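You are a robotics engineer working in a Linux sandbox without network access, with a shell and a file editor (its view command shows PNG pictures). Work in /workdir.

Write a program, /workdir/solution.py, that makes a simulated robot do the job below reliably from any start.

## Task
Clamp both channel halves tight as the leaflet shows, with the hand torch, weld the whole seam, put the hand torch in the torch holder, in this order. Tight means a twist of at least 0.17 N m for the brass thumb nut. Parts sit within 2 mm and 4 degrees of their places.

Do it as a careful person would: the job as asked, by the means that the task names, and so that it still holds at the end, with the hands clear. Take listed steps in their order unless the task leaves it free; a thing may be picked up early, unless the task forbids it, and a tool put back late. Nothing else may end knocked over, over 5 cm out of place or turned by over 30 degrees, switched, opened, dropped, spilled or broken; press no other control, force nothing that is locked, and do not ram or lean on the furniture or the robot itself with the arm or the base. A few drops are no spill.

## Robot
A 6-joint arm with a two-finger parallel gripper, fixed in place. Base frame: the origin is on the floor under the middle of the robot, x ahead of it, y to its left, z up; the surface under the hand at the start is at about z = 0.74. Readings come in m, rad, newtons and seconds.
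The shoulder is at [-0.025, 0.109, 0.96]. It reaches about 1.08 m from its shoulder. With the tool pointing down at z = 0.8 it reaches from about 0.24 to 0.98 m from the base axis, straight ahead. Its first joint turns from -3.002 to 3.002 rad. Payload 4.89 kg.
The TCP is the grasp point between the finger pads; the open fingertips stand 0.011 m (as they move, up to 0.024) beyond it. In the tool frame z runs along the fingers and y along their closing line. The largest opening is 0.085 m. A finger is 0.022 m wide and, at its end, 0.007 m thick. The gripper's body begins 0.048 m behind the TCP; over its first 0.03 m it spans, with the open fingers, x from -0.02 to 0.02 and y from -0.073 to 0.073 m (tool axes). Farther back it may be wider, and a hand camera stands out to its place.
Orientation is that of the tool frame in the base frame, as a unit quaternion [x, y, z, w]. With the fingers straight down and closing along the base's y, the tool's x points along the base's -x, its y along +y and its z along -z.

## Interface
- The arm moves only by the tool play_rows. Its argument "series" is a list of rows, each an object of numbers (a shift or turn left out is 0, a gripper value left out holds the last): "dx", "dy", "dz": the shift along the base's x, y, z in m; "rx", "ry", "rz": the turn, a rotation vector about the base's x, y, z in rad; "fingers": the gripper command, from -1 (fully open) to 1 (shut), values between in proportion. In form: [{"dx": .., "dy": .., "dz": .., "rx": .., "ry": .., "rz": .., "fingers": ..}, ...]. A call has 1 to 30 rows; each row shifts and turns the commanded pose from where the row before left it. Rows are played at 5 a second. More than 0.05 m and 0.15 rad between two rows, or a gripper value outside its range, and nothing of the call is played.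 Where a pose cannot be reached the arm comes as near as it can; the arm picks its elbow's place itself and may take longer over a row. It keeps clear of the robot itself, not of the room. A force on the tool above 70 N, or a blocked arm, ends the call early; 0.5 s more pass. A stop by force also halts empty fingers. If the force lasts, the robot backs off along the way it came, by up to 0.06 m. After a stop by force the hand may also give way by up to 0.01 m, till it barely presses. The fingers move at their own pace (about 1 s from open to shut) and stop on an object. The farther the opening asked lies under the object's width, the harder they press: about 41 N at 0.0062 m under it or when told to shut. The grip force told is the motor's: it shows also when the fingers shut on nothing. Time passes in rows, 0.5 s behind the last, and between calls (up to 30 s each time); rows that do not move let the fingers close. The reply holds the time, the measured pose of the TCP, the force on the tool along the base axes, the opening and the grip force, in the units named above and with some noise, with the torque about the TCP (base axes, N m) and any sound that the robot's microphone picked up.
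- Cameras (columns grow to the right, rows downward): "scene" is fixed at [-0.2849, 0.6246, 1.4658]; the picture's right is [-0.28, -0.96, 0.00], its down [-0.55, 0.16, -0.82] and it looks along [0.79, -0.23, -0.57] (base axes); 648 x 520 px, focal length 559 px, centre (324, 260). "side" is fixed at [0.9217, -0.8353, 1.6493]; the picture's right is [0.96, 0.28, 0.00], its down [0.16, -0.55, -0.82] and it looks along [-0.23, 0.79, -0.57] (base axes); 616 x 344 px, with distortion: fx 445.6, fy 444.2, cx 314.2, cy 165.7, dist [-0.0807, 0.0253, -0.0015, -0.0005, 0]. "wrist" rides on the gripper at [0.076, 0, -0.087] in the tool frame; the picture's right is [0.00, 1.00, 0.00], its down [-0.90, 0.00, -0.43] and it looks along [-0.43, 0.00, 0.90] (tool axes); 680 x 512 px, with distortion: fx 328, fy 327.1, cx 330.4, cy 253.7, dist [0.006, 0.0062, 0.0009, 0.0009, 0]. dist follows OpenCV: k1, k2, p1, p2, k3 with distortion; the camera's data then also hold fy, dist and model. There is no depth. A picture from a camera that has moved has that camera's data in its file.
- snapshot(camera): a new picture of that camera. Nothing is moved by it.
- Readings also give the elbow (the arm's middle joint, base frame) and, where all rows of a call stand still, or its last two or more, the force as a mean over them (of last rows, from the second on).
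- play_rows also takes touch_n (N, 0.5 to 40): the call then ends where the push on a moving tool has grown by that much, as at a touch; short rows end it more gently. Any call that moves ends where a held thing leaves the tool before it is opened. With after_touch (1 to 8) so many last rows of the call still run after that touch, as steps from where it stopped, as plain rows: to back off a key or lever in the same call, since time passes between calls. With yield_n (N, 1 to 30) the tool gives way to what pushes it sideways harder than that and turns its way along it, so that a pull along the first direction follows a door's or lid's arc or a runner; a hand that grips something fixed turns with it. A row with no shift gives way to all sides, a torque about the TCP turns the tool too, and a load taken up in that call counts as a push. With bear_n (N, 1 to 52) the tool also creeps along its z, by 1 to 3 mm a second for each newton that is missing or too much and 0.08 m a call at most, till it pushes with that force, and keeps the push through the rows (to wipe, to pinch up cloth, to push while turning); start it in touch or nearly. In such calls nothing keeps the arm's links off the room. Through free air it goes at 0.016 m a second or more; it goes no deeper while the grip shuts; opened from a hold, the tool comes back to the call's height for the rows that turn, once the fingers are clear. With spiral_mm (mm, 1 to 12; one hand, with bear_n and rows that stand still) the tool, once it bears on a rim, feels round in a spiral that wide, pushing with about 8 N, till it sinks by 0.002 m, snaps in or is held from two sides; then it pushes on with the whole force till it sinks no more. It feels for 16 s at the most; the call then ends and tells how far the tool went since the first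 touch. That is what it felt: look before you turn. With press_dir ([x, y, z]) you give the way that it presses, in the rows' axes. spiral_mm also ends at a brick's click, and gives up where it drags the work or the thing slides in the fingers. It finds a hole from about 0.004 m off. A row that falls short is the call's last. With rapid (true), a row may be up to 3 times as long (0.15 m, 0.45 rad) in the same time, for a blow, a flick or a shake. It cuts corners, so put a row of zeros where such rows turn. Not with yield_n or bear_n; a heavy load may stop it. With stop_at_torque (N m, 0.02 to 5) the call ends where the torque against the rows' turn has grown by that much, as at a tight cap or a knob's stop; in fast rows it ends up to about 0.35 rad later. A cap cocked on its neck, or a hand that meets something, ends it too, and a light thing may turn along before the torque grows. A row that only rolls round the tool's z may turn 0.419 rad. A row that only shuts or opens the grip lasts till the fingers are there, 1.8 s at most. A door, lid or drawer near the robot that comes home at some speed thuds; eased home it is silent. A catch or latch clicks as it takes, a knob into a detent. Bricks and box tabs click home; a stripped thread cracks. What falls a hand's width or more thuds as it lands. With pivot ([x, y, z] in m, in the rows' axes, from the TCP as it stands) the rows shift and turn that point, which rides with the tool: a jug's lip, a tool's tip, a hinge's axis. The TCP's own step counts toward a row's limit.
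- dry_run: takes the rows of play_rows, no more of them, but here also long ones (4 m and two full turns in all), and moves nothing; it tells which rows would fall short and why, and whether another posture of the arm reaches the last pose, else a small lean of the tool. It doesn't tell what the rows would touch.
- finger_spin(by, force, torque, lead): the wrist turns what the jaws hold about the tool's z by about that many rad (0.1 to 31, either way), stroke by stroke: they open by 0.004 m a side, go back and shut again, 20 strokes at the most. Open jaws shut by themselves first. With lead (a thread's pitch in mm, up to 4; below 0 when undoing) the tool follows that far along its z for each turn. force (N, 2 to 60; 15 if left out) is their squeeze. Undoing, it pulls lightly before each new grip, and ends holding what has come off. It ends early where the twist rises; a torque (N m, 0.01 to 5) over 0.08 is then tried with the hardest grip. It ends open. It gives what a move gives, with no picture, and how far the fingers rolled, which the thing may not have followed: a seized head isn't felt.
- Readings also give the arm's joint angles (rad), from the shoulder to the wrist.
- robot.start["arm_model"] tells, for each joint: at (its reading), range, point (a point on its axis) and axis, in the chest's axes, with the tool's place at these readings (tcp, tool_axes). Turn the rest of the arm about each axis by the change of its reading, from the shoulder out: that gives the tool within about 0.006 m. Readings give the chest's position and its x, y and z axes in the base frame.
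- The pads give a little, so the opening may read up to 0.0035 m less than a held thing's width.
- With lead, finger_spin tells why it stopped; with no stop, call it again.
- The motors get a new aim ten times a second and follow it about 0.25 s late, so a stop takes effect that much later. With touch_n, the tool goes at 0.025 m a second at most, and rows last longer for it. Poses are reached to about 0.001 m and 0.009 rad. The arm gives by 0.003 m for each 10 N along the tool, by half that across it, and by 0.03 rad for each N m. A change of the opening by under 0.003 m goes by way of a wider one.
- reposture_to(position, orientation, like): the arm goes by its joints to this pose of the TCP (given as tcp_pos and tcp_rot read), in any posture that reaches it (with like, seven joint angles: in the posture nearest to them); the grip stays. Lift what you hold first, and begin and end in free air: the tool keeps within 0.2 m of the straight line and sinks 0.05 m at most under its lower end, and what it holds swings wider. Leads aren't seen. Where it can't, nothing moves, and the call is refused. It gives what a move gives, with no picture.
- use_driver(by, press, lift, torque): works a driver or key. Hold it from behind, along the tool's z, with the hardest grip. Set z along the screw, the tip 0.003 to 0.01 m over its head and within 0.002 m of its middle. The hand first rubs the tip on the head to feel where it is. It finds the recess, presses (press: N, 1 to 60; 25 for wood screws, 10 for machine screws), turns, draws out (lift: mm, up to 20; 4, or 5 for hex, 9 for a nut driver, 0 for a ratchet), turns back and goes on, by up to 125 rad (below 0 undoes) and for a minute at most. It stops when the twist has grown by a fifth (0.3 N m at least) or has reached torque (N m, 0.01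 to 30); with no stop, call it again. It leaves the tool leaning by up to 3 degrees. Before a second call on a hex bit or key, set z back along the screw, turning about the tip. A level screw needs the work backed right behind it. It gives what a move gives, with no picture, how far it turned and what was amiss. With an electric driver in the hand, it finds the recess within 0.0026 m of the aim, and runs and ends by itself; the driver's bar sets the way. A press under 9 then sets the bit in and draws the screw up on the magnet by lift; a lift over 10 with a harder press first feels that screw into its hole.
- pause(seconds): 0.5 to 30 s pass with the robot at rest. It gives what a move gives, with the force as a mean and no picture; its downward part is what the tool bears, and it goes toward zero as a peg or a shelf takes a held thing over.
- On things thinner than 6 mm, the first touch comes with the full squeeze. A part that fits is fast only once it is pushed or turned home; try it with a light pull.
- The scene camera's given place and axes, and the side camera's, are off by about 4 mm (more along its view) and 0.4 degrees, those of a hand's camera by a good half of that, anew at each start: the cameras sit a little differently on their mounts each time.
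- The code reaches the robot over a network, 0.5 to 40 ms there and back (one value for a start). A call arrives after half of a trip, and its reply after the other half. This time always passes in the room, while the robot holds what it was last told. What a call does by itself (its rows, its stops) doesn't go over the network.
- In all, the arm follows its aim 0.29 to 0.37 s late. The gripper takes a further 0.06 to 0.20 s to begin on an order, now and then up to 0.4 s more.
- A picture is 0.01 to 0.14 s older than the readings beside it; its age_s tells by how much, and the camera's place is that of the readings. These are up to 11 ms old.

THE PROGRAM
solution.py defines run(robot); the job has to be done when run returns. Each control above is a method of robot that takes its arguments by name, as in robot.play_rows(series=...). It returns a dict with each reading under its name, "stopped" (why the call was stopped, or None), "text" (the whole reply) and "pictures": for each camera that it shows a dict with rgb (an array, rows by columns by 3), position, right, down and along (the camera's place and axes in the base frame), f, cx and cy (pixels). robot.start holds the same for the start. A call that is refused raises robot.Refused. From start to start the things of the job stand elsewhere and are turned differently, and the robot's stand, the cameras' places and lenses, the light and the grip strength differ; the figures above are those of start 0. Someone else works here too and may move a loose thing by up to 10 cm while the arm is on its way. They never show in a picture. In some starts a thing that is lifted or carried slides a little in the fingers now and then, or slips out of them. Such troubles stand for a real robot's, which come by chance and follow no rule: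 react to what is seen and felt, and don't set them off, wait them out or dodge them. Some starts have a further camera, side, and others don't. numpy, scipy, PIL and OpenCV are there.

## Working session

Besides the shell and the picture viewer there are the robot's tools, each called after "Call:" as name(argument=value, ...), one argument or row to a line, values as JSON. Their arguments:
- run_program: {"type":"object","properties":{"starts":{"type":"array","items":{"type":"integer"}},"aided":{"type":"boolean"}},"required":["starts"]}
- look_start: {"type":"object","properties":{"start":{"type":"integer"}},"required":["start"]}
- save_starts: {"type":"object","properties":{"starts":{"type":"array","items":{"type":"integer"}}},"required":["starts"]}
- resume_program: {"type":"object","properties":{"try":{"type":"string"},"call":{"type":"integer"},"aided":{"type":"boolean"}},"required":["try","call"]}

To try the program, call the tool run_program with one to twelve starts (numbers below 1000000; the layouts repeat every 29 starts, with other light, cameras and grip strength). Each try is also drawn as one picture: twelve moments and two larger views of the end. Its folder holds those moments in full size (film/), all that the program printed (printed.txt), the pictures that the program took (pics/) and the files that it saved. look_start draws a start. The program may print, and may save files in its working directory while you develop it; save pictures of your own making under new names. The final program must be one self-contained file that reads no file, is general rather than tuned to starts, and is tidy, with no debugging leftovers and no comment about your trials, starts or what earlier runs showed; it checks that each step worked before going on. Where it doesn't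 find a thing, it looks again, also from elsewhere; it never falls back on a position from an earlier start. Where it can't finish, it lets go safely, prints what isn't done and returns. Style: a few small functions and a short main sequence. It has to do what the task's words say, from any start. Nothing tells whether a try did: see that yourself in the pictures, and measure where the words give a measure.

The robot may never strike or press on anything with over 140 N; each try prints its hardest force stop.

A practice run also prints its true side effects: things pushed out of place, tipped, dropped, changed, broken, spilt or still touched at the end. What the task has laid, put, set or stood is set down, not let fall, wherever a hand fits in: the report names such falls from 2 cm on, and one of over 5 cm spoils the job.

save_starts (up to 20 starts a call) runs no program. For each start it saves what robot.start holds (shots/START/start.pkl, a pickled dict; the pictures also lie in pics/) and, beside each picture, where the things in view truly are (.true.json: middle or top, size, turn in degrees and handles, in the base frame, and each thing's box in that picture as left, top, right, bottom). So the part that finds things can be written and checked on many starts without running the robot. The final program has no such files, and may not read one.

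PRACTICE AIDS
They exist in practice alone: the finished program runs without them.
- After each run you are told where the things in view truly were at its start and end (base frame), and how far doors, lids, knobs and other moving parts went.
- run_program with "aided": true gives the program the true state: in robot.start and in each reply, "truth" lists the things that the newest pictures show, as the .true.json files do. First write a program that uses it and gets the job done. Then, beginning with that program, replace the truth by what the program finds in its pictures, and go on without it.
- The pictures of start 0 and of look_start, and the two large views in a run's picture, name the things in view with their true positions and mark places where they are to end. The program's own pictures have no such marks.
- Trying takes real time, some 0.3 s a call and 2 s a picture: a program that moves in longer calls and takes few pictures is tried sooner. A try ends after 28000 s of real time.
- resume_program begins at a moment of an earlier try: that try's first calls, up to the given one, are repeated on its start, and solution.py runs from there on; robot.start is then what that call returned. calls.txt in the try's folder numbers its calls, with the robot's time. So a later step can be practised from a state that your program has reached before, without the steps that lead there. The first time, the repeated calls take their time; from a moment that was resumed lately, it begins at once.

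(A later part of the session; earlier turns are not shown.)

```bash
cd /workdir && cat src/c_fit.py src/d_arm.py
```

```text
# ---------------------------------------------------------------- fitting shapes to pictures

def prism(profile, z0, z1, step=3.0, where=np.eye(4), rims_only=False, coloured=True):
    """Points on a prism's edges, as rows of: place, tangent, the two faces' normals, (sharp, coloured, 0)."""
    profile, up = np.c_[np.array(profile, float), np.zeros(len(profile))], np.array([0, 0, 1.0])
    ways = np.roll(profile, -1, 0) - profile
    normals = np.cross(ways, up) / norm(ways, axis=1)[:, None]
    rows = []

    def edge(start, way, first, second):
        count = max(1, round(norm(way) / step))
        flags = (first @ second < 0.7 or rims_only, coloured, 0)
        rows.extend([start + way * (i + 0.5) / count, way / norm(way), first, second, flags] for i in range(count))

    for start, way, normal, before in zip(profile, ways, normals, np.roll(normals, 1, 0)):
        edge(start + z1 * up, way, up, up if rims_only else normal)
        edge(start + z0 * up, way, -up, -up if rims_only else normal)
        if not rims_only:
            edge(start + z0 * up, (z1 - z0) * up, normal, before)
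    rows = np.array(rows)
    rows[:, :4] = rows[:, :4] @ where[:3, :3].T
    rows[:, 0] += where[:3, 3]
    return rows


def oblong(x, y):
    return [(-x, -y), (x, -y), (x, y), (-x, y)]


def circle(radius, x=0, y=0, count=20):
    angles = np.arange(count) * 2 * np.pi / count
    return np.c_[x + radius * np.cos(angles), y + radius * np.sin(angles)]


def drum(radius, z0, z1):
    """Boxes that together fill a cylinder."""
    return [moved(spin("z", a), [box(-0.965 * radius, 0.965 * radius, -0.26 * radius, 0.26 * radius, z0, z1)])[0]
            for a in range(0, 180, 30)]


class Shape:
    """A thing's edges, the boxes that fill it and a test for its colour."""

    def __init__(self, name, edges, solids, colour, count=1, footprint=None, rests=(np.eye(4),), steepest=-2):
        self.name, self.edges, self.solids, self.colour = name, np.vstack(edges), solids, colour
        self.count, self.footprint, self.rests, self.steepest = count, footprint, rests, steepest
        self.points, self.is_round = skin(solids, 6), len(solids) > 5


def visible_edges(view, shape, where, others):
    """The edge points that the view shows, their normals in the picture and which lie on the outline."""
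    local = shape.edges[:, 0]
    place = apply(where, local)
    tangent, first, second = (shape.edges[:, i] @ where[:3, :3].T for i in (1, 2, 3))
    sight = (view.eye - place) / norm(view.eye - place, axis=1)[:, None]
    facing = [((face * sight).sum(1) > 0) & (face[:, 2] > shape.steepest) for face in (first, second)]
    fronts = np.sum(facing, 0)
    own = moved(where, shape.solids) if len(shape.solids) > 1 else []
    out = np.cross(tangent, sight)
    keep = ((fronts == 1) | ((fronts == 2) & (shape.edges[:, 4, 0] > 0))) & (norm(out, axis=1) > 0.3)
    back = np.where(facing[0][:, None], second, first)
    out *= (np.where((out * back).sum(1) < 0, -1, 1) / (norm(out, axis=1) + 1e-9))[:, None]
    keep &= view.sees(place + 0.4 * (first + second), own + list(others))
    keep &= ~hidden(place + 2.5 * out, view.eye, view.hand) & ~hidden(place - 2.5 * out, view.eye, view.hand)
    outline = (fronts == 1) & (shape.edges[:, 4, 1] > 0)
    local, place, tangent, out, sight, outline = (a[keep] for a in (local, place, tangent, out, sight, outline))
    outline &= ~hidden(place + out - 300 * sight, view.eye, own)
    pixels = view.project(place)
    along = view.project(place + 0.1 * tangent) - pixels
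    normal = along[:, ::-1] * (1, -1) / (norm(along, axis=1)[:, None] + 1e-9)
    normal *= np.where(((view.project(place + 0.1 * out) - pixels) * normal).sum(1) < 0, -1, 1)[:, None]
    return local, pixels, normal, outline


def match_edges(view, shape, where, reach, by_colour, others=()):
    """For each visible edge point: the picture's nearest fitting edge, and how clear it is."""
    local, pixels, normal, outline = visible_edges(view, shape, where, others)
    if by_colour:
        local, pixels, normal = local[outline], pixels[outline], normal[outline]
    if not len(local):
        return local, pixels, normal, np.zeros(0)
    steps = np.arange(-reach - 1, reach + 1.01, 0.25)
    profile = sample(view.rgb, pixels[:, None] + steps[None, :, None] * normal[:, None])
    if by_colour:
        share = shape.colour(profile * view.gain)
        slope = np.maximum(share[:, :-8] - share[:, 8:], 0) / 0.6
        slope = cv2.blur(slope, (5, 1))
    else:
        slope = norm(profile[:, 2:-6] - profile[:, 6:-2], axis=2) / 16
    steps = steps[4:-4]
    best = (slope * np.exp(-0.5 * (steps / reach) ** 2)).argmax(1).clip(1, len(steps) - 2)
    left, peak, right = (slope[np.arange(len(best)), best + i] for i in (-1, 0, 1))
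    fine = np.clip(0.5 * (right - left) / np.maximum(2 * peak - left - right, 1e-6), -2, 2)
    found = pixels + (steps[best] + 0.25 * fine)[:, None] * normal
    return local, found, normal, np.minimum(peak, 1) * (abs(steps[best]) < reach - 0.4)


def misfit(view, where, match):
    local, found, normal, weight = match
    return weight * ((view.project(apply(where, local)) - found) * normal).sum(1)


def solve(errors, looseness, soft):
    """The numbers that make the errors small, with little regard for outliers."""
    def damped(x):
        e = errors(x)
        return np.r_[np.sign(e) * soft * np.sqrt(np.log1p((e / soft) ** 2)), x / looseness]
    return least_squares(damped, np.zeros(len(looseness)), max_nfev=12).x


def nudged(where, x):
    """The pose shifted by x[:3] and turned by x[3:] degrees about its own origin, in the frame's axes."""
    return shift(*(where[:3, 3] + x[:3])) @ pose(turn=np.radians(x[3:])) @ shift(*-where[:3, 3]) @ where


def difference(where, origin):
    """The nudge that leads from the origin to the pose."""
    return np.r_[where[:3, 3] - origin[:3, 3], np.degrees(turn_of(where @ inv(origin)))]


FREE = np.array([30, 30, 10, 10, 10, 30.0])
SLIDING = np.array([30, 30, 3, 0.001, 0.001, 30.0])
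LEVEL = np.array([30, 30, 0.001, 0.001, 0.001, 30.0])
COARSE = [(14, True), (8, True), (4, True)]
FINE = [(3, False), (2, False), (1.5, False)]
SEARCH = COARSE + FINE


def fit(shape, where, views, looseness=LEVEL, others=(), passes=SEARCH):
    """The pose at which the shape's edges lie on the pictures' edges."""
    if shape.is_round and abs(where[2, 2]) > 0.8:
        looseness = np.r_[looseness[:5], 0.001]
    for reach, by_colour in passes:
        matches = [match_edges(view, shape, where, reach, by_colour, others) for view in views]
        where = nudged(where, solve(
            lambda x: np.concatenate([misfit(v, nudged(where, x), m) for v, m in zip(views, matches)]),
            looseness, reach / 4))
    return where


def agreement(shape, where, views, others=(), tests=(True, False)):
    """The share of the shape's visible edges that the pictures confirm, by their colour and by their contrast."""
    shares = []
    for by_colour in tests:
        matches = [match_edges(view, shape, where, 3, by_colour, others) for view in views]
        hits = [(m[3] > 0.4) * (1 - ramp(abs(misfit(v, where, m[:3] + (1,))), 0.7 + by_colour / 2, 1.5 + by_colour))
                for v, m in zip(views, matches)]
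        shares.append(sum(h.sum() for h in hits) / (sum(map(len, hits)) + 3))
    return np.prod(shares) ** (1 / len(shares))


CROSS = [(100.5, -10.3), (100.5, 10.3), (20, 10.3), (20, 34), (-20, 34), (-20, 10.3)]
JIG_SHAPE = Shape("jig", [prism(oblong(140, 85), 0, PLATE_TOP, 5)]
                  + [prism(p, 0, PLATE_TOP, 3, rims_only=True) for p in
                     [CROSS + [(-x, -y) for x, y in CROSS]] + [circle(4, HOLE_X * i, HOLE_Y * j) for i, j in SIGNS]],
                  [PLATE], is_not_bench)


def calibrate(views, frame, mount, passes):
    """The jig's frame and the error of the camera's mount that best explain all views of the jig."""
    looseness = np.array([30, 30, 0.3, 0.05, 0.05, 10, 4, 4, 8, 0.5, 0.5, 0.5])
    for reach, by_colour in passes:
        matches = [match_edges(v.place(frame, mount), JIG_SHAPE, np.eye(4), reach, by_colour, FITTINGS[:4])
                   for v in views]

        def errors(x):
            placed = [v.place(nudged(frame, x[:6]), mount + x[6:]) for v in views]
            return np.concatenate([misfit(v, np.eye(4), m) for v, m in zip(placed, matches)])

        x = solve(errors, looseness, reach / 4)
        frame, mount = nudged(frame, x[:6]), mount + x[6:]
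    for view in views:
        view.place(frame, mount)
    return frame, mount


# ---------------------------------------------------------------- the arm

def hand_pose(at, yaw, lean=(0, 0, 0)):
    """The tool pointing down with its camera behind the given heading, then leaned by a rotation vector."""
    return pose(at, lean) @ spin("z", yaw) @ DOWN


def yaw_and_lean(tool):
    axis = np.cross((0, 0, -1), tool[:3, 2])
    lean = axis / (norm(axis) + 1e-12) * np.arctan2(norm(axis), -tool[2, 2])
    return heading(pose(turn=-lean) @ tool @ DOWN), lean


class Arm:
    """The robot's controls, in the jig's frame."""

    def __init__(self, robot):
        self.robot, self.reply = robot, robot.start
        self.frame, self.mount, self.tint = shift(z=BENCH_HEIGHT), np.zeros(6), 1
        model = robot.start["arm_model"]
        joints, side = 1000 * np.array(model["point"]), np.array(model["axis"][1])
        flat = joints - np.outer(joints @ side, side)
        self.root = 1000 * np.array(robot.start["chest position"]) + joints[0]
        self.offset = (joints[6] - joints[0]) @ side
        self.upper, self.fore = norm(flat[3] - flat[1]), norm(flat[4] - flat[3])
        self.flange = abs((1000 * np.array(model["tcp"]) - joints[5]) @ model["axis"][6])
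        self.wrist = abs((joints[6] - joints[4]) @ model["axis"][5])
        self.told_aim = self.frame @ self.pose
        self.lens = inv(self.told_aim) @ camera_pose(robot.start["pictures"]["wrist"])
        self.held = None

    @property
    def aim(self):
        """The pose that the arm was last told to hold."""
        return inv(self.frame) @ self.told_aim

    @property
    def pose(self):
        reading = pose(1000 * np.array(self.reply["tcp_pos"]), Rotation.from_quat(self.reply["tcp_rot"]).as_rotvec())
        return inv(self.frame) @ reading

    @property
    def opening(self):
        return 1000 * self.reply["gripper_width"]

    @property
    def force(self):
        return np.array(self.reply.get("mean force", self.reply["contact_force"])) @ self.frame[:3, :3]

    def bearing(self, point):
        """The direction from the robot to a point, in degrees."""
        way = point - apply(inv(self.frame), self.root)
        return np.degrees(np.arctan2(way[1], way[0]))

    def easy_yaw(self, point):
        """The hand's yaw over a point that leaves the last joint in the middle of its range."""
        return self.bearing(point) - 10

    def links(self, tool, spare=6):
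        """Points along the wrist and forearm at this pose, or None where it is out of reach."""
        tool = self.frame @ tool
        centre = tool[:3, 3] - self.flange * tool[:3, 2] - self.root
        if norm(centre[:2]) < 330:
            return None
        swing = np.arctan2(centre[1], centre[0]) - np.arcsin(self.offset / norm(centre[:2]))
        ahead, side = spin("z", np.degrees(swing))[:3, :2].T
        axis = np.cross(tool[:3, 2], side)
        if norm(axis) < 0.35:
            return None
        axis /= norm(axis)
        joint = centre - self.wrist * axis
        out, up = joint @ ahead, joint[2]
        span = np.hypot(out, up)
        if not 260 < span < self.upper + self.fore - spare or axis @ tool[:3, 0] > np.cos(np.radians(9)):
            return None
        rise = np.arctan2(up, out) + np.arccos((span ** 2 + self.upper ** 2 - self.fore ** 2) / (2 * span * self.upper))
        elbow = self.upper * (np.cos(rise) * ahead + (0, 0, np.sin(rise)))
        points = np.vstack([np.linspace(centre, joint, 3), np.linspace(joint - self.offset * side, elbow, 6)])
        return apply(inv(self.frame), self.root + points)

    def line(self, start, goal, step=40, turn=7.5):
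        """Poses along a straight line, turning the way that the last joint allows."""
        ends = []
        for tool in (start, goal):
            yaw, lean = yaw_and_lean(tool)
            middle = self.easy_yaw(tool[:3, 3])
            ends.append(np.r_[tool[:3, 3], middle + wrap(yaw - middle), lean])
        change = ends[1] - ends[0]
        if abs(wrap(change[3])) < 20:
            change[3] = wrap(change[3])
        count = int(max(norm(change[:3]) / step, (abs(change[3]) + np.degrees(norm(change[4:]))) / turn)) + 1
        return [hand_pose(v[:3], v[3], v[4:]) for v in ends[0] + np.outer(np.arange(1, count + 1) / count, change)]

    def follow(self, poses, rest=0, opening=None, **options):
        """Play a path from the present aim on. Returns why it was stopped, if it was."""
        path = [self.told_aim] + [self.frame @ p for p in poses]
        path += path[-1:] * rest
        steps = [np.r_[(b[:3, 3] - a[:3, 3]) / 1000, turn_of(b @ inv(a))] for a, b in zip(path, path[1:])]
        rows = [dict(zip(("dx", "dy", "dz", "rx", "ry", "rz"), map(float, step))) for step in steps]
        if opening is not None:
            rows[0]["fingers"] = float(np.clip(1 - 2 * opening / 85, -1, 1))
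        for i in range(0, len(rows), 30):
            self.reply = self.robot.play_rows(series=rows[i:i + 30], **options)
            self.told_aim = self.frame @ self.pose
            if self.reply["stopped"] or "out of reach" in self.reply["text"]:
                return self.reply["stopped"] or "out of reach"
        if "bear_n" not in options:
            miss = difference(self.told_aim, path[-1])
            self.told_aim = nudged(path[-1], miss * (0.5 if rest and poses and not options else 0))
        return None

    def move(self, goal, step=40, **options):
        return self.follow(self.line(self.aim, goal, step), **options)

    def fingers(self, opening):
        self.follow([], 1, opening)

    def align(self, goal):
        """Go to a pose in free air, and correct it a few times by what is measured."""
        for _ in range(4):
            if self.move(goal, 10, rest=1):
                raise Trouble("the hand met something")
            LOG("align", difference(self.pose, goal))
            if (abs(difference(self.pose, goal)) < (0.6, 0.6, 1, 0.5, 0.5, 0.22)).all():
                return

    def look(self):
        picture = self.robot.snapshot(camera="wrist")["pictures"]["wrist"]
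        view = View(picture, self.frame @ self.pose, self.lens, self.opening)
        view.gain = view.gain * self.tint
        return view.place(self.frame, self.mount)


@functools.lru_cache(None)
def hand_points(opening, step):
    return np.vstack([skin(finger_boxes(opening)[i::3], s) for i, s in enumerate((step / 2, step, 1.5 * step))]
                     + [skin(PALM + CAMERA_BODY, 2 * step)])


def near(boxes, point, radius):
    places, halves = np.array([b[0] for b in boxes]).reshape(-1, 4, 4), np.array([b[1] for b in boxes]).reshape(-1, 3)
    out = abs(np.einsum("bi,bij->bj", point - places[:, :3, 3], places[:, :3, :3])) - halves
    return list(itertools.compress(boxes, norm(np.maximum(out, 0), axis=1) < radius))


def room_at(arm, tool, points, boxes, spare=6):
    """The least gap between the boxes and the arm with these points in its hand; -1000 out of reach."""
    links = arm.links(tool, spare)
    if links is None:
        return -1000
    placed = apply(tool, points)
    low, high = placed.min(0), placed.max(0)
    close = near(boxes, (low + high) / 2, norm(high - low) / 2 + 30)
    return min(distance(placed, close).min(), distance(links, ROOM + TORCH_AT_REST[:2] + [BENCH]).min() - 70)


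HEIGHTS = (0, 55, 70, 85, 105, 140, 190, 240, 290, 330)
CROSSINGS = [(450, -200), (250, -200), (0, -170), (-250, -120), (210, 0)]


def raised(arm, tool, height):
    """The pose lifted to a height, and drawn toward the robot as far as the reach demands."""
    back = -spin("z", arm.bearing(tool[:3, 3]))[:3, 0]
    poses = [shift(*pull * back) @ shift(z=max(0, height - tool[2, 3])) @ tool for pull in range(0, 200, 10)]
    return next((p for p in poses if arm.links(p, 2) is not None), poses[0])


def routes(arm, start, goal):
    """Ways from one pose to another, the low and short ones first. Corners: start, back, up, across, down."""
    ways, hub = [], apply(inv(arm.frame), arm.root)
    for height, back in itertools.product(HEIGHTS, (0, 45) if tilt_of(start) < 172 else (0,)):
        first, last = raised(arm, start @ shift(z=-back), height), raised(arm, goal, height)
        places = CROSSINGS + [(first[:2, 3] + last[:2, 3]) / 2 * (1 - k) + k * hub[:2] for k in (0.15, 0.3)]
        vias = [[]] + [[shift(*place - p[:2, 3], max(first[2, 3], last[2, 3]) - p[2, 3]) @ p]
                       for place in places for p in (first, last)]
        for via in vias:
            way = [start, start @ shift(z=-back), first] + via + [last, goal]
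            length = norm(np.diff([p[:3, 3] for p in way], axis=0), axis=1).sum()
            ways.append((length + 4 * height + 30 * len(via) + back, len(ways), way))
    return [way for _, _, way in sorted(ways)]


def travel(arm, goal, boxes, opening=None, rest=0):
    """Go to a pose through free air: up, across and down, no higher than need be."""
    start = arm.aim
    points = hand_points(round(max(arm.opening, opening or 0)), 16)
    if arm.held:
        points = np.vstack([points, apply(arm.held.grip, skin(arm.held.shape.solids, 10))])

    def room(tool):
        return room_at(arm, tool, points, boxes + [BENCH], 0)

    ends = [max(room(p) - 1.5, -100) for p in (start, goal)]
    for margin, way in itertools.product((10, 3), routes(arm, start, goal)):
        needs = np.minimum(margin, [ends[0]] * 2 + [margin] * (len(way) - 4) + [ends[1]])
        legs = [leg for leg in zip(way, way[1:], needs) if not np.allclose(leg[0], leg[1])]
        checks = [(p, need) for a, b, need in legs for p in arm.line(a, b, 1.5 * margin, 0.6 * margin)]
        if all(room(p) > need for first in (3, 1, 0, 2) for p, need in checks[first::4]):
            pace = 4 * margin
            stopped = arm.follow([p for a, b, _ in legs for p in arm.line(a, b, pace)] or [goal], rest, opening)
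            if stopped:
                raise Trouble(stopped)
            return
    raise Unreachable("no free way")


def viewpoint(arm, points, boxes, slant, span, yaws=range(0, 360, 30)):
    """The handiest free pose from which the camera sees the points from this far and this obliquely."""
    target, now = points.mean(0), arm.pose
    hand, fingers = hand_points(85, 16), finger_boxes(85) + PALM[:2]
    outward = spin("z", arm.bearing(target))[:3, 1]
    options = []
    for yaw, tilt, extra, aslant in itertools.product(yaws, (0, 12, 24), (0, 50, 110), (0, 12, -12)):
        ray = spin("z", yaw) @ spin("y", 90 - slant - aslant)
        eye = target - (span + extra) * ray[:3, 0]
        tool = hand_pose(eye, yaw, -np.radians(tilt) * outward) @ shift(*-LENS[:3, 3])
        local = apply(inv(tool @ LENS), points)
        seen = ((abs(local[:, :2] / local[:, 2:]) < (0.93, 0.7)).all(1)
                & ~hidden(points, eye, moved(tool, fingers) + near(boxes, (target + eye) / 2, span)))
        turning = abs(wrap(yaw - arm.bearing(target)) - wrap(yaw_and_lean(now)[0] - arm.bearing(now[:3, 3])))
        options.append((400 * (1 - seen.mean()) + tilt + 0.5 * extra + abs(aslant) + 0.15 * turning, len(options), tool))
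    for _, _, tool in sorted(options):
        if arm.links(tool, 15) is not None and room_at(arm, tool, hand, boxes + [BENCH]) > 18:
            return tool
    raise Unreachable("no place to look from")


def look_from(arm, tool, boxes, opening=85):
    travel(arm, tool, boxes, opening, rest=2)
    return arm.look()


def camera_at(arm, x, y, z, yaw=90, tilt=0):
    """The pose that puts the camera here, drawn toward the robot as far as the reach demands."""
    lean = spin("z", yaw)[:3, 1] * -np.radians(tilt)
    back = -spin("z", arm.bearing(np.array([x, y, z])))[:3, 0]
    for pull in sorted(range(-150, 400, 10), key=abs):
        tool = hand_pose((x, y, z) + pull * back, yaw, lean) @ shift(*-LENS[:3, 3])
        if arm.links(tool, 15) is not None:
            return tool
    raise Unreachable("no place to look from")


CLUTTER = [box(-600, 600, -400, 365, 0, 50)]


def sight_jig(arm):
    """The jig's rough pose by the scene camera; while that is unsure, the hand moves off and looks too."""
    start, sightings = arm.aim, []
    for swing in (0, 25, -25, 50, -50):
        if swing:
            arm.move(spin("z", swing) @ shift(z=60) @ start, rest=2)
            sightings.append(spot_jig(arm.look()))
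        picture = arm.robot.snapshot(camera="scene")["pictures"]["scene"]
        sightings.append(spot_jig(View(picture).place(arm.frame, np.zeros(6))))
        score, where = max(sightings, key=lambda sighting: sighting[0])
        if score > 0.72:
            return where
    raise Trouble("the jig is not in sight")


def find_jig(arm):
    """Move the working frame onto the jig and calibrate the hand's camera on it. Returns the views."""
    arm.frame = arm.frame @ sight_jig(arm)
    boxes = STATION + CLUTTER
    views = [look_from(arm, camera_at(arm, 60, -100, 370), boxes)]
    arm.frame, arm.mount = calibrate(views, arm.frame @ spot_jig(views[0])[1], arm.mount, COARSE)
    for x, y, z, yaw, tilt in ((90, -60, 230, 90, 0), (90, 0, 230, 180, 0), (0, -160, 230, 90, 25),
                               (-90, -60, 230, 90, 0), (-90, 0, 230, 0, 0)):
        views.append(look_from(arm, camera_at(arm, x, y, z, yaw, tilt), boxes))
    arm.frame, arm.mount = calibrate(views, arm.frame, np.zeros(6), SEARCH + FINE[-1:])
    LOG("jig", agreement(JIG_SHAPE, np.eye(4), views, FITTINGS[:4]), arm.mount)
    if agreement(JIG_SHAPE, np.eye(4), views, FITTINGS[:4]) < 0.5:
        raise Trouble("the jig's outline does not fit the pictures")
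    arm.tint = white_balance(views)
    for view in views:
        view.gain = view.gain * arm.tint
    return views
```

```bash
cd /workdir && cat src/e_parts.py src/f_grasp.py
```

```text
# ---------------------------------------------------------------- the loose parts

SHEET = 3.0
ALONG_X = spin("z", 90) @ spin("x", 90)
L_PROFILE = [(-27.5, -16), (27.5, -16), (27.5, 16), (27.5 - SHEET, 16), (27.5 - SHEET, SHEET - 16), (-27.5, SHEET - 16)]
COPPER = Shape("copper backing bar", [prism(oblong(100, 10), -5, 5)], [box(-100, 100, -10, 10, -5, 5)],
               is_copper, 1, (200, 20, 16), [np.eye(4), spin("x", 90)], steepest=0.7)
BAR = Shape("hold-down bar", [prism(oblong(120, 11), -6, 6)]
            + [prism(circle(4.5, x), -6, 6, rims_only=True) for x in (STUD_X, -STUD_X)],
            [box(-120, 120, -11, 11, -6, 6)], is_blue, 2, (240, 22, 12), [np.eye(4), spin("x", 90)])
STOP = Shape("side stop", [prism(oblong(30, 7), -7.5, 7.5, 1.5)]
             + [prism(circle(3.7, x), -15.5, -8.5, 0.8, coloured=False) for x in (HOLE_X, -HOLE_X)],
             [box(-30, 30, -7, 7, -7.5, 7.5), box(17, 23, -3, 3, -15.5, -7.5), box(-23, -17, -3, 3, -15.5, -7.5)],
             is_yellow, 2, (60, 14, 16), [spin("x", a) for a in (0, 90, -90, 180)])
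HALF = Shape("channel half", [prism(L_PROFILE, -85, 85, where=ALONG_X)],
             [box(-85, 85, -27.5, 27.5, -16, SHEET - 16), box(-85, 85, 27.5 - SHEET, 27.5, -16, 16)],
             is_steel, 2, (170, 55, 3), [spin("z", a) @ spin("x", b) for a in (0, 180) for b in (0, -90)])
NUT = Shape("thumb nut", [prism(circle(10.6, count=32), -2.6, 8.6, 1.5), prism(circle(7.5, count=24), -9, -3, 1.5),
                          prism(circle(4, count=24), -9, 9, rims_only=True)],
            drum(10.6, -2.6, 8.6) + drum(7.5, -9, -2), is_yellow, 4, (21, 21, 13),
            [np.eye(4), spin("x", 180)] + [spin("z", a) @ spin("y", 90) for a in range(0, 360, 45)])
NUT_FACE = np.stack([np.c_[circle(radius, count=24), np.full(24, 8.8)] for radius in np.arange(5.5, 9.1, 0.5)], 1)
KINDS = (COPPER, BAR, HALF, STOP, NUT)


class Part:
    """A loose part: where it is, the views that show it there, and the place on the jig that it fills."""

    def __init__(self, shape, where, views=()):
        self.shape, self.where, self.views, self.place = shape, where, list(views), None
        self.grip, self.grasp, self.is_sure, self.is_stuck = None, None, False, False

    @property
    def boxes(self):
        return moved(self.where, self.shape.solids)

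    @property
    def at(self):
        return self.where[:3, 3]


def boxes_of(parts, but=None):
    return [b for part in parts if part is not but for b in part.boxes]


def obstacles(parts, but=None):
    return STATION + boxes_of(parts, but)


def covered(view, boxes, grow):
    """A mask of the picture's pixels that the boxes cover."""
    mask = np.zeros(view.rgb.shape[:2], np.uint8)
    for one in boxes:
        points = skin([one], max(one[1]) / 4)
        local = apply(inv(view.pose), points)
        points = points[(local[:, 2] > 5) & (norm(local[:, :2], axis=1) < 2.5 * local[:, 2])]
        if len(points) > 2:
            cv2.fillConvexPoly(mask, cv2.convexHull(view.project(points).round().astype(np.int32)), 1)
    return cv2.dilate(mask, np.ones((2 * grow + 1, 2 * grow + 1), np.uint8)) > 0


SURE = 0.72
CELL = 2.0
GRID = np.stack(np.meshgrid(np.arange(-580, 580, CELL), np.arange(-420, 360, CELL)), -1)
SCREENS = ROOM + TORCH_AT_REST + HOLDER[1:]


def evidence(shape, views, known, height):
    """A map at this height: how much the views show the shape's colour where no known part explains it."""
    total, weight = np.zeros(GRID.shape[:2]), np.zeros(GRID.shape[:2])
    points = np.dstack([GRID, np.full(GRID.shape[:2], height)])
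    for view in views:
        usable = ~covered(view, view.hand + SCREENS, 3)
        share = shape.colour(view.rgb * view.gain) * usable * ~covered(view, boxes_of(known), 2)
        looks = sample(np.dstack([share, usable]).astype(np.float32), view.project(points))
        nearness = (300 / norm(points - view.eye, axis=2)) ** 4
        total += looks[..., 0] * nearness
        weight += looks[..., 1] * nearness
    return (total / (weight + 0.02)).astype(np.float32)


def best_spot(shape, shown, height):
    """Where the shape's footprint best fits the map: the match, and a level pose."""
    length, width, _ = shape.footprint
    _, _, stats, _ = cv2.connectedComponentsWithStats((shown > 0.4).astype(np.uint8))
    size = int(length / 2 / CELL) + 6
    cells = np.stack(np.meshgrid(*[np.arange(-size, size + 1) * CELL] * 2), -1)
    best = (0, None)
    for yaw in range(0, 180, 180 if length == width else max(3, 500 // length)):
        gap = (abs(cells @ spin("z", yaw)[:2, :2]) - (length / 2, width / 2)).max(-1)
        inside, rim = gap <= 0, (gap > 3) & (gap < 9)
        kernel = inside / inside.sum() - 0.6 * rim / rim.sum()
        for x, y, w, h, area in stats[1:]:
            if area * CELL ** 2 > 0.25 * length * width:
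                score = cv2.filter2D(shown[y:y + h, x:x + w], -1, kernel, borderType=cv2.BORDER_CONSTANT)
                row, column = np.unravel_index(score.argmax(), score.shape)
                if score.max() > best[0]:
                    best = (score.max(), shift(*GRID[y + row, x + column], height) @ spin("z", yaw))
    return best


def settled(shape, where, parts=()):
    """The pose let down on to what the station and the seated parts have under it."""
    points = apply(where, shape.points)
    floor = np.zeros(len(points))
    for place, half in JIG + RACKS + HOLDER[:1] + boxes_of(p for p in parts if p.place and p.shape is not NUT):
        over = (abs(points[:, :2] - place[:2, 3]) < np.maximum(half[:2] - 4, 2)).all(1)
        floor[over] = np.maximum(floor[over], place[2, 3] + half[2])
    return shift(z=(floor - points[:, 2]).max()) @ where


def screens(point, parts, but=None):
    """The boxes that may hide a thing at this point."""
    shrunk = [(where, half - 0.6) for where, half in near(JIG + RACKS, point, 40) + near(boxes_of(parts, but), point, 150)]
    return SCREENS + shrunk


def best_views(views, shape, where, others, most):
    points = apply(where, shape.points[::5])
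    worth = [v.sees(points, others).mean() ** 2 / norm(v.eye - where[:3, 3]) for v in views]
    return [views[i] for i in np.argsort(worth)[::-1][:most] if worth[i] > 0]


def likeness(shape, where, views, others):
    """The agreement, lessened for a nut whose broad end is not evenly lit: its other end has a step there."""
    face, evens = apply(where, NUT_FACE), []
    for view in views if shape is NUT else ():
        sight = view.eye - where[:3, 3]
        if sight @ where[:3, 2] > 0.7 * norm(sight) and view.sees(face[:, -1], others).all():
            red = sample(view.rgb, view.project(face))[..., 0]
            evens.append(np.mean(np.ptp(red, axis=1) < 0.2 * np.median(red)))
    return agreement(shape, where, views, others) * (0.7 + 0.3 * ramp(max(evens, default=1), 0.3, 0.6))


def identify(shape, spot, views, parts, but=None):
    """Try each way that the shape can rest or lean at this spot. Returns the best one's agreement and pose."""
    others = screens(spot[:3, 3], parts, but)
    solid = JIG + RACKS + [BENCH] + boxes_of(parts, but)
    views = best_views(views, shape, spot, others, 4)
    if not views:
        return 0, spot

    def rated(guess, looseness, passes, doubt=0):
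        where = fit(shape, guess, views, looseness, others, passes)
        sunk = -distance(apply(where, shape.points), solid).min()
        return likeness(shape, where, views, others) - doubt - 0.3 * ramp(sunk, 2, 6), where

    def ranked(rated_poses):
        return sorted(rated_poses, key=lambda t: -t[0])

    guesses = [settled(shape, spot @ rest, parts) for rest in shape.rests]
    guesses += [shift(z=-8) @ g for g in guesses if apply(g, shape.points)[:, 2].min() > 11]
    tried = ranked(rated(g, LEVEL, SEARCH[1:]) for g in guesses)
    tried = ranked(tried + [rated(where, FREE, SEARCH[2:] + FINE[1:], 0.07) for _, where in tried[:2]])
    if tried[0][0] < SURE and (shape.is_round or apply(guesses[0], shape.points)[:, 2].min() > 2):
        count = 2 if shape.is_round else None
        turns = [spin(axis, a) @ rest for axis in "xy" for a in (15, -15) for rest in shape.rests[:count]]
        tried += [rated(spot @ turn, FREE, SEARCH, 0.07) for turn in turns + shape.rests[2:] * shape.is_round]
    return ranked(tried)[0]


def sightings(shape, views, parts, height):
    """The poses, with their agreement, of what has the shape's colour and size at about this height."""
    shown = evidence(shape, views, [p for p in parts if p.shape.colour is shape.colour], height)
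    for _ in range(shape.count + 2):
        match, spot = best_spot(shape, shown, height)
        if match < 0.3:
            return
        yield identify(shape, spot, views, parts)
        gap = (abs((GRID - spot[:2, 3]) @ spot[:2, :2]) - np.array(shape.footprint[:2]) / 2).max(-1)
        shown[gap < 3] = 0


def missing(parts, shape):
    return shape.count - sum(part.shape is shape for part in parts)


def discover(parts, views):
    """Add the parts that the views show and the list lacks; doubtful ones only when no height shows better."""
    doubtful = []

    def add(shape, score, where):
        overlap = distance(apply(where, shape.points), boxes_of(p for p in parts if p.shape is shape)) < 1
        if missing(parts, shape) and overlap.mean() < 0.3:
            parts.append(Part(shape, where, views))
            parts[-1].is_sure = score > SURE and tilt_of(where) < 0.1 and not shape.is_round

    for lift, shape in itertools.product((0, 14, 28, 42), KINDS):
        for score, where in sightings(shape, views, parts, shape.footprint[2] + lift) if missing(parts, shape) else ():
            LOG("discover", shape.name, lift, score, where[:3, 3], heading(where), tilt_of(where))
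            if score > SURE:
                add(shape, score, where)
            elif score > 0.52:
                doubtful.append((shape, score, where))
            if not missing(parts, shape):
                break
    for sighting in sorted(doubtful, key=lambda t: -t[1]):
        add(*sighting)


def still_there(part, parts, views):
    """Refine the part's pose in new views. False if they show that it has gone or moved."""
    others = screens(part.at, parts, part)
    views = best_views(views, part.shape, part.where, others, 3)
    if sum(visible_edges(v, part.shape, part.where, others)[3].sum() for v in views) < 25:
        return True
    where = fit(part.shape, part.where, views, LEVEL, others, SEARCH[1:])
    miss, score = difference(where, part.where), agreement(part.shape, where, views, others)
    LOG("still there", part.shape.name, miss, score)
    if score < 0.5 or norm(miss[:3]) > 4 or abs(miss[5]) > 3 + 12 * part.shape.is_round:
        return False
    if part.place is None:
        part.where = where
    return True


ROUNDS = [[(-300, -70, 90), (-300, -300, 90), (0, -300, 90), (250, -260, 90), (450, -200, 90), (450, -40, 90),
           (220, -20, 90), (0, 30, 90)],
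          [(-150, 0, 180), (-400, -180, 150), (-150, -340, 90), (150, -340, 90), (480, -300, 60), (520, 40, 120),
           (200, 120, 30), (60, 140, 90), (60, -100, 0)]]


def places_near(arm, point):
    """Three poses from which the camera sees the bench around a point, from different sides."""
    ring = np.c_[circle(70, *point[:2], 8), np.full(8, 20)]
    for yaws in ((60, 90, 120), (150, 180, 210), (30, 0, -30)):
        with contextlib.suppress(Unreachable):
            yield viewpoint(arm, ring, STATION + CLUTTER, 20, 260, yaws)


def places_over(arm, spots):
    for x, y, yaw in spots:
        with contextlib.suppress(Unreachable):
            yield camera_at(arm, x, y, 350, yaw)


def shows_whole(view, part):
    return norm(view.eye - part.at) < 420 and view.sees(apply(part.where, part.shape.points[::5])).mean() > 0.9


def survey(arm, parts, views=(), around=None):
    """Look over the bench and bring the list of parts up to date; from more places while one is missing."""
    views = list(views)
    rounds = [places_over(arm, spots) for spots in ROUNDS]
    for tools in rounds if around is None else [places_near(arm, around)] + rounds:
        for tool in tools:
            with contextlib.suppress(Trouble):
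                views.append(look_from(arm, tool, STATION + CLUTTER))
        parts[:] = [p for p in parts if p.place or still_there(p, parts, [v for v in views if shows_whole(v, p)])]
        discover(parts, views)
        if not any(missing(parts, shape) for shape in KINDS):
            return


def best_pose(part, parts):
    """The likeness and pose of a part in its views: refined, at rest, or found afresh near by."""
    shape, others = part.shape, screens(part.at, parts, part)
    views = best_views(part.views, shape, part.where, others, 4)
    refined = fit(shape, part.where, views, FREE, others, SEARCH[2:])
    tried = [identify(shape, shift(*part.at) @ spin("z", heading(part.where)), part.views, parts, part),
             (likeness(shape, refined, views, others) - 0.07, refined)]
    if max(score for score, _ in tried) < 0.62:
        height = shape.footprint[2] + max(0, apply(part.where, shape.points)[:, 2].min())
        afresh = sightings(shape, part.views[-2:], [p for p in parts if p is not part], height)
        tried += [(score - 0.07, where) for score, where in afresh if norm(where[:3, 3] - part.at) < 35]
    return max(tried, key=lambda t: t[0])


def inspect(arm, parts, part):
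    """Look at a part from near by to see how it lies: from two sides unless it plainly stands upright."""
    yaws, length = np.arange(0, 360, 30), part.shape.footprint[0]
    for slant in () if part.is_sure else (38, 20):
        points = apply(part.where, part.shape.points[::9])
        try:
            tool = viewpoint(arm, points, obstacles(parts), slant, 160 + length / 4, yaws)
            part.views.append(look_from(arm, tool, obstacles(parts)))
        except Unreachable:
            continue
        score, where = best_pose(part, parts)
        LOG("inspect", part.shape.name, where[:3, 3], tilt_of(where), score)
        last, others = part.views[-1:], screens(part.at, parts, part)
        if score < 0.45 or agreement(part.shape, fit(part.shape, where, last, LEVEL, others, FINE), last, others) < 0.35:
            parts.remove(part)
            raise Trouble(f"the {part.shape.name} is not where it was")
        part.where = where
        if score > 0.75 and tilt_of(where) < 0.1 and len(part.views) > 1:
            break
        yaws = yaws[abs(wrap(yaws - yaw_and_lean(tool)[0])) > 70]
    if part.shape in (COPPER, BAR) and tilt_of(part.where) > 100:
        part.where = part.where @ spin("x", 180)
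    part.is_sure = True


# ---------------------------------------------------------------- choosing a grasp

class Grasp:
    """A way to hold a shape: the tool's pose in the shape's frame and the width between the pads.

    The hand may come in askew, as "reach" tells; the closing pads then rock the part square.
    """

    def __init__(self, hold, width, cost, roll=0):
        pads = shift(z=tip_reach(width) - 6)
        self.hold, self.width, self.cost = hold, width, cost + 4 * abs(roll)
        self.reach = hold @ pads @ spin("x", roll) @ inv(pads)


def pinches(frames, width, depths, offsets, pitches, cost=0, rolls=(0,)):
    """Grasps that close along each frame's y. The first depth and offset are the ones liked best."""
    return [Grasp(frame @ spin("z", flip) @ spin("y", pitch) @ DOWN @ shift(offset, 0, depth - tip_reach(width)),
                  width, cost + 3 * abs(depth - depths[0]) + abs(offset - offsets[0]), roll)
            for frame, flip, depth, offset, pitch, roll in itertools.product(
                frames, (0, 180), depths, offsets, pitches, rolls)]


def across_corners(width, height):
    """Rough grasps on a bar that lies rolled, as when it is wedged in the groove."""
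    return [grasp for roll in np.radians((20, -20, 35, -35, 50, -50, 65, -65)) for grasp in pinches(
        [pose(turn=(roll, 0, 0))], round(width * np.cos(roll) + height * abs(np.sin(roll))), (5, 2), (0, 30), (0,), 31)]


PITCHES = (0, 12, -12, 24, -24, 36, -36)
ROLLS = (0, 10, -10, 20, -20)
ALL_ROUND = range(-180, 180, 9)
SIDES = [spin("x", 90), spin("x", -90)]
KNURL = [shift(z=3) @ spin("z", a) for a in range(0, 180, 15)]
ENDS = [spin("z", a) @ spin("x", 90) for a in range(0, 360, 15)]
GRASPS = {
    COPPER: (pinches([np.eye(4)], 20, (3,), (6, 0, 30, 50), PITCHES)
             + pinches(SIDES, 10, (-2, -4), (0, 30), PITCHES) + across_corners(20, 10)),
    BAR: (pinches([np.eye(4)], 22, (3.5, 0), (14, 0, 35, 55), PITCHES)
          + pinches(SIDES, 12, (-2, -4), (0, 30), PITCHES) + across_corners(22, 12)),
    HALF: (pinches([shift(0, 27.5 - SHEET / 2, 16)], SHEET, (14, 9), (0, 18, -18, 40, -40), PITCHES)
           + pinches([shift(0, -27.5, SHEET / 2 - 16) @ spin("x", 90)], SHEET, (14,), (0, 18, -18), PITCHES)),
    STOP: (pinches([np.eye(4), spin("x", 180)], 14, (5, 1.5, -2), (0, 8, -8, 16, -16), PITCHES)
           + pinches([shift(x) for x in (0, 12, -12, 22, -22)], 14, (5,), (0,), PITCHES + (48, -48), 31, ROLLS)
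           + pinches(SIDES, 15, (4.5, 1, -2), (0, 3, -3), PITCHES)
           + pinches([spin("z", 90)], 60, (5, 1.5, -2), (0, 4, -4, 8, -8), ALL_ROUND, 25)),
    NUT: (pinches(KNURL, 22, (5, 2), (0, 4, -4), ALL_ROUND)
          + pinches(KNURL, 22, (0,), (0, 4, -4), [a for a in ALL_ROUND if abs(wrap(a, 180)) < 55], 15)
          + pinches(ENDS, 18, (5, 1, -2, -4), (0, 4, -4, 7, -7), (0,), 20)),
}


def clearance(arm, tool, opening, boxes, backs):
    """The least gap around the hand as it comes in to this pose along its fingers."""
    gap = 1e3
    for back in backs:
        gap = min(gap, room_at(arm, tool @ shift(z=-back), hand_points(opening, 6), boxes))
        if gap < 0.5:
            break
    return gap


def best_opening(arm, shape, where, hold, width, boxes):
    """The gap that the hand has around a part held like this, and the opening that leaves the most."""
    tool = where @ hold
    shut = clearance(arm, tool, width, boxes + [BENCH], [0])
    if shut < 0.5:
        return shut, width
    around = boxes + moved(where, shape.solids) + moved(shift(z=-3), [BENCH])
    return max((min(clearance(arm, tool, opening, around, (0, 15, 35, HOVER)), 3 * shut), opening)
               for opening in np.minimum(width + np.array([5, 9, 16]), 85))


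HOVER = 60


def options(arm, shape, where, boxes, price):
    """The grasps that the hand can take on a part, with their openings: the better ones first."""
    queue = []
    for grasp in GRASPS[shape]:
        tool = where @ grasp.reach
        if tilt_of(tool) > 128 and abs(tool[2, 1]) < 0.6 and price(grasp) is not None:
            yaw, lean = yaw_and_lean(tool)
            awkward = 15 * norm(lean) + 40 * abs(tool[2, 1]) + abs(wrap(yaw - arm.bearing(where[:3, 3]))) / 40
            heapq.heappush(queue, (grasp.cost + price(grasp) + awkward, len(queue), grasp, None))
    while queue:
        cost, index, grasp, opening = heapq.heappop(queue)
        if opening is not None:
            yield grasp, opening
            continue
        gap, opening = best_opening(arm, shape, where, grasp.reach, grasp.width, boxes)
        if gap > 0.8:
            heapq.heappush(queue, (cost + 15 * max(0, 3.5 - gap), index, grasp, opening))


def if_square(grasp):
    """The price of a grasp for fitting a part: only those from straight above will do."""
    return 0 if tilt_of(grasp.hold) > 179 and grasp.cost <= 30 else None


def lie(shape, where):
    """How a part comes to lie (0 upright, 1 on its side, 2 upside down) and by how many degrees it misses that."""
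    way, slope = round(tilt_of(where) / 90), 0 if shape.is_round else 57 * abs(where[2, 0])
    return way, max(abs(tilt_of(where) - 90 * way), slope if slope < 7 else 90)


@functools.lru_cache(None)
def landing(shape, grasp):
    """The most upright way to set a part down from this grasp: its price and pose on the bare bench.

    A long part that stands on its narrow side is set down leaning, so that it tips on to its broad one.
    """
    hand, choices = hand_points(grasp.width, 16), []
    leans = [("y", a, 13 if shape.is_round else 7) for a in range(-51, 52, 3)]
    for axis, degrees, allowed in leans + [("x", a, 45) for a in (0, 47, -47) if shape.footprint[0] > 100]:
        where = spin(axis, degrees) @ DOWN @ inv(grasp.hold)
        way, miss = lie(shape, where)
        where[:3, 3] = 0, 0, -(shape.points @ where[2, :3]).min()
        heights = apply(where @ grasp.hold, hand)[:, 2] - np.where(hand[:, 2] < -40, 5, 1.2)
        if miss < allowed and heights.min() > 0:
            choices.append((100 * way + 2 * miss + 0.2 * abs(degrees), len(choices), where))
    price, _, where = min(choices, default=(None, 0, None))
    return price, where


def rough_options(arm, shape, where, boxes):
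    """The grasps that will do to move a part: first those that set it down the most upright."""
    return options(arm, shape, where, boxes, lambda grasp: landing(shape, grasp)[0])


def pusher(arm, part, boxes, level, angle, steps):
    """A pose of the shut fingers, with their tips at this level, from which they can push a part along."""
    way, side = spin("z", angle)[:3, :2].T
    struck = np.array([p for p in apply(part.where, part.shape.points) if p[2] > level])
    rear = struck.mean(0) + way * ((struck - struck.mean(0)) @ way).min()
    for (turn, back), aside in itertools.product(((0, 14), (180, 14), (90, 12), (-90, 12)), (0, 5, -5)):
        tool = hand_pose((*(rear - back * way + aside * side)[:2], level + tip_reach(0)), angle + turn)
        if (clearance(arm, tool, 0, boxes + part.boxes + [BENCH], (0, 15, 35, HOVER)) > 0.8
                and all(clearance(arm, shift(*step) @ tool, 0, boxes, [0]) > 0.8 for step in steps)):
            return tool
    return None


def push_plan(arm, part, boxes):
    """The first and last pose of a push that brings a hemmed-in part to where it can be gripped."""
    points = apply(part.where, part.shape.points)
    least = min(distance(points + (0, 0, 2), boxes).min(), 0) - 0.5
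    for depth, length, angle in itertools.product((9, 6, 3.5, 1.7), (20, 40), range(0, 360, 15)):
        steps = np.outer(range(0, length + 1, 5), spin("z", angle)[:3, 0])
        if all(distance(points + step + (0, 0, 2), boxes).min() > least for step in steps):
            tool = pusher(arm, part, boxes, points[:, 2].max() - depth, angle, steps)
            if tool is not None and any(rough_options(arm, part.shape, shift(*steps[-1]) @ part.where, boxes)):
                return tool, shift(*steps[-1] + steps[1]) @ tool
    raise Unreachable(f"the {part.shape.name} cannot be reached")


SPOTS = [np.array([x, y, 0]) for x in range(-360, 441, 40) for y in range(-300, -120, 30)]


def free_pose(arm, part, grasp, boxes):
    """A pose on the bench to set the part down in, from which it can be taken on; and the opening for it."""
    shape, (price, landed) = part.shape, landing(part.shape, grasp)
    if price is None:
        raise Unreachable(f"the {shape.name} cannot be set down from this grasp")
    hub = apply(inv(arm.frame), arm.root)
    gaps = distance(np.array(SPOTS), boxes)
    costs = [norm(s - part.at) + 6 * max(0, 110 - gap) + 2 * max(0, abs(norm((s - hub)[:2]) - 580) - 110)
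             for s, gap in zip(SPOTS, gaps)]
    now = yaw_and_lean(part.where @ grasp.hold)[0]

    def onward(next_grasp):
        if price < 100:
            return if_square(next_grasp)
        then = landing(shape, next_grasp)[0]
        return then if then is not None and then // 100 < price // 100 else None

    poses = (shift(*SPOTS[i]) @ spin("z", now + turn) @ landed
             for i in np.argsort(costs)[:25] for turn in (0, 45, -45, 90, -90, 135, -135, 180))
    fits = ((where, *best_opening(arm, shape, where, grasp.hold, grasp.width, boxes))
            for where in poses if distance(apply(where, shape.points), boxes).min() > 22)
    for where, _, opening in itertools.islice((f for f in fits if f[1] > 2.2), 24):
        if next(options(arm, shape, at_rest(shape, where), boxes, onward), None):
            return where, opening
    raise Unreachable(f"no free place for the {shape.name}")


def at_rest(shape, where):
    """The pose into which a part rocks when it is let go."""
    axis = np.cross(where[:3, 2], (0, 0, 1))
    rock = np.radians(tilt_of(where) - 90 * lie(shape, where)[0]) * axis / (norm(axis) + 1e-9)
    return settled(shape, nudged(where, np.r_[0, 0, 0, np.degrees(rock)]))
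```

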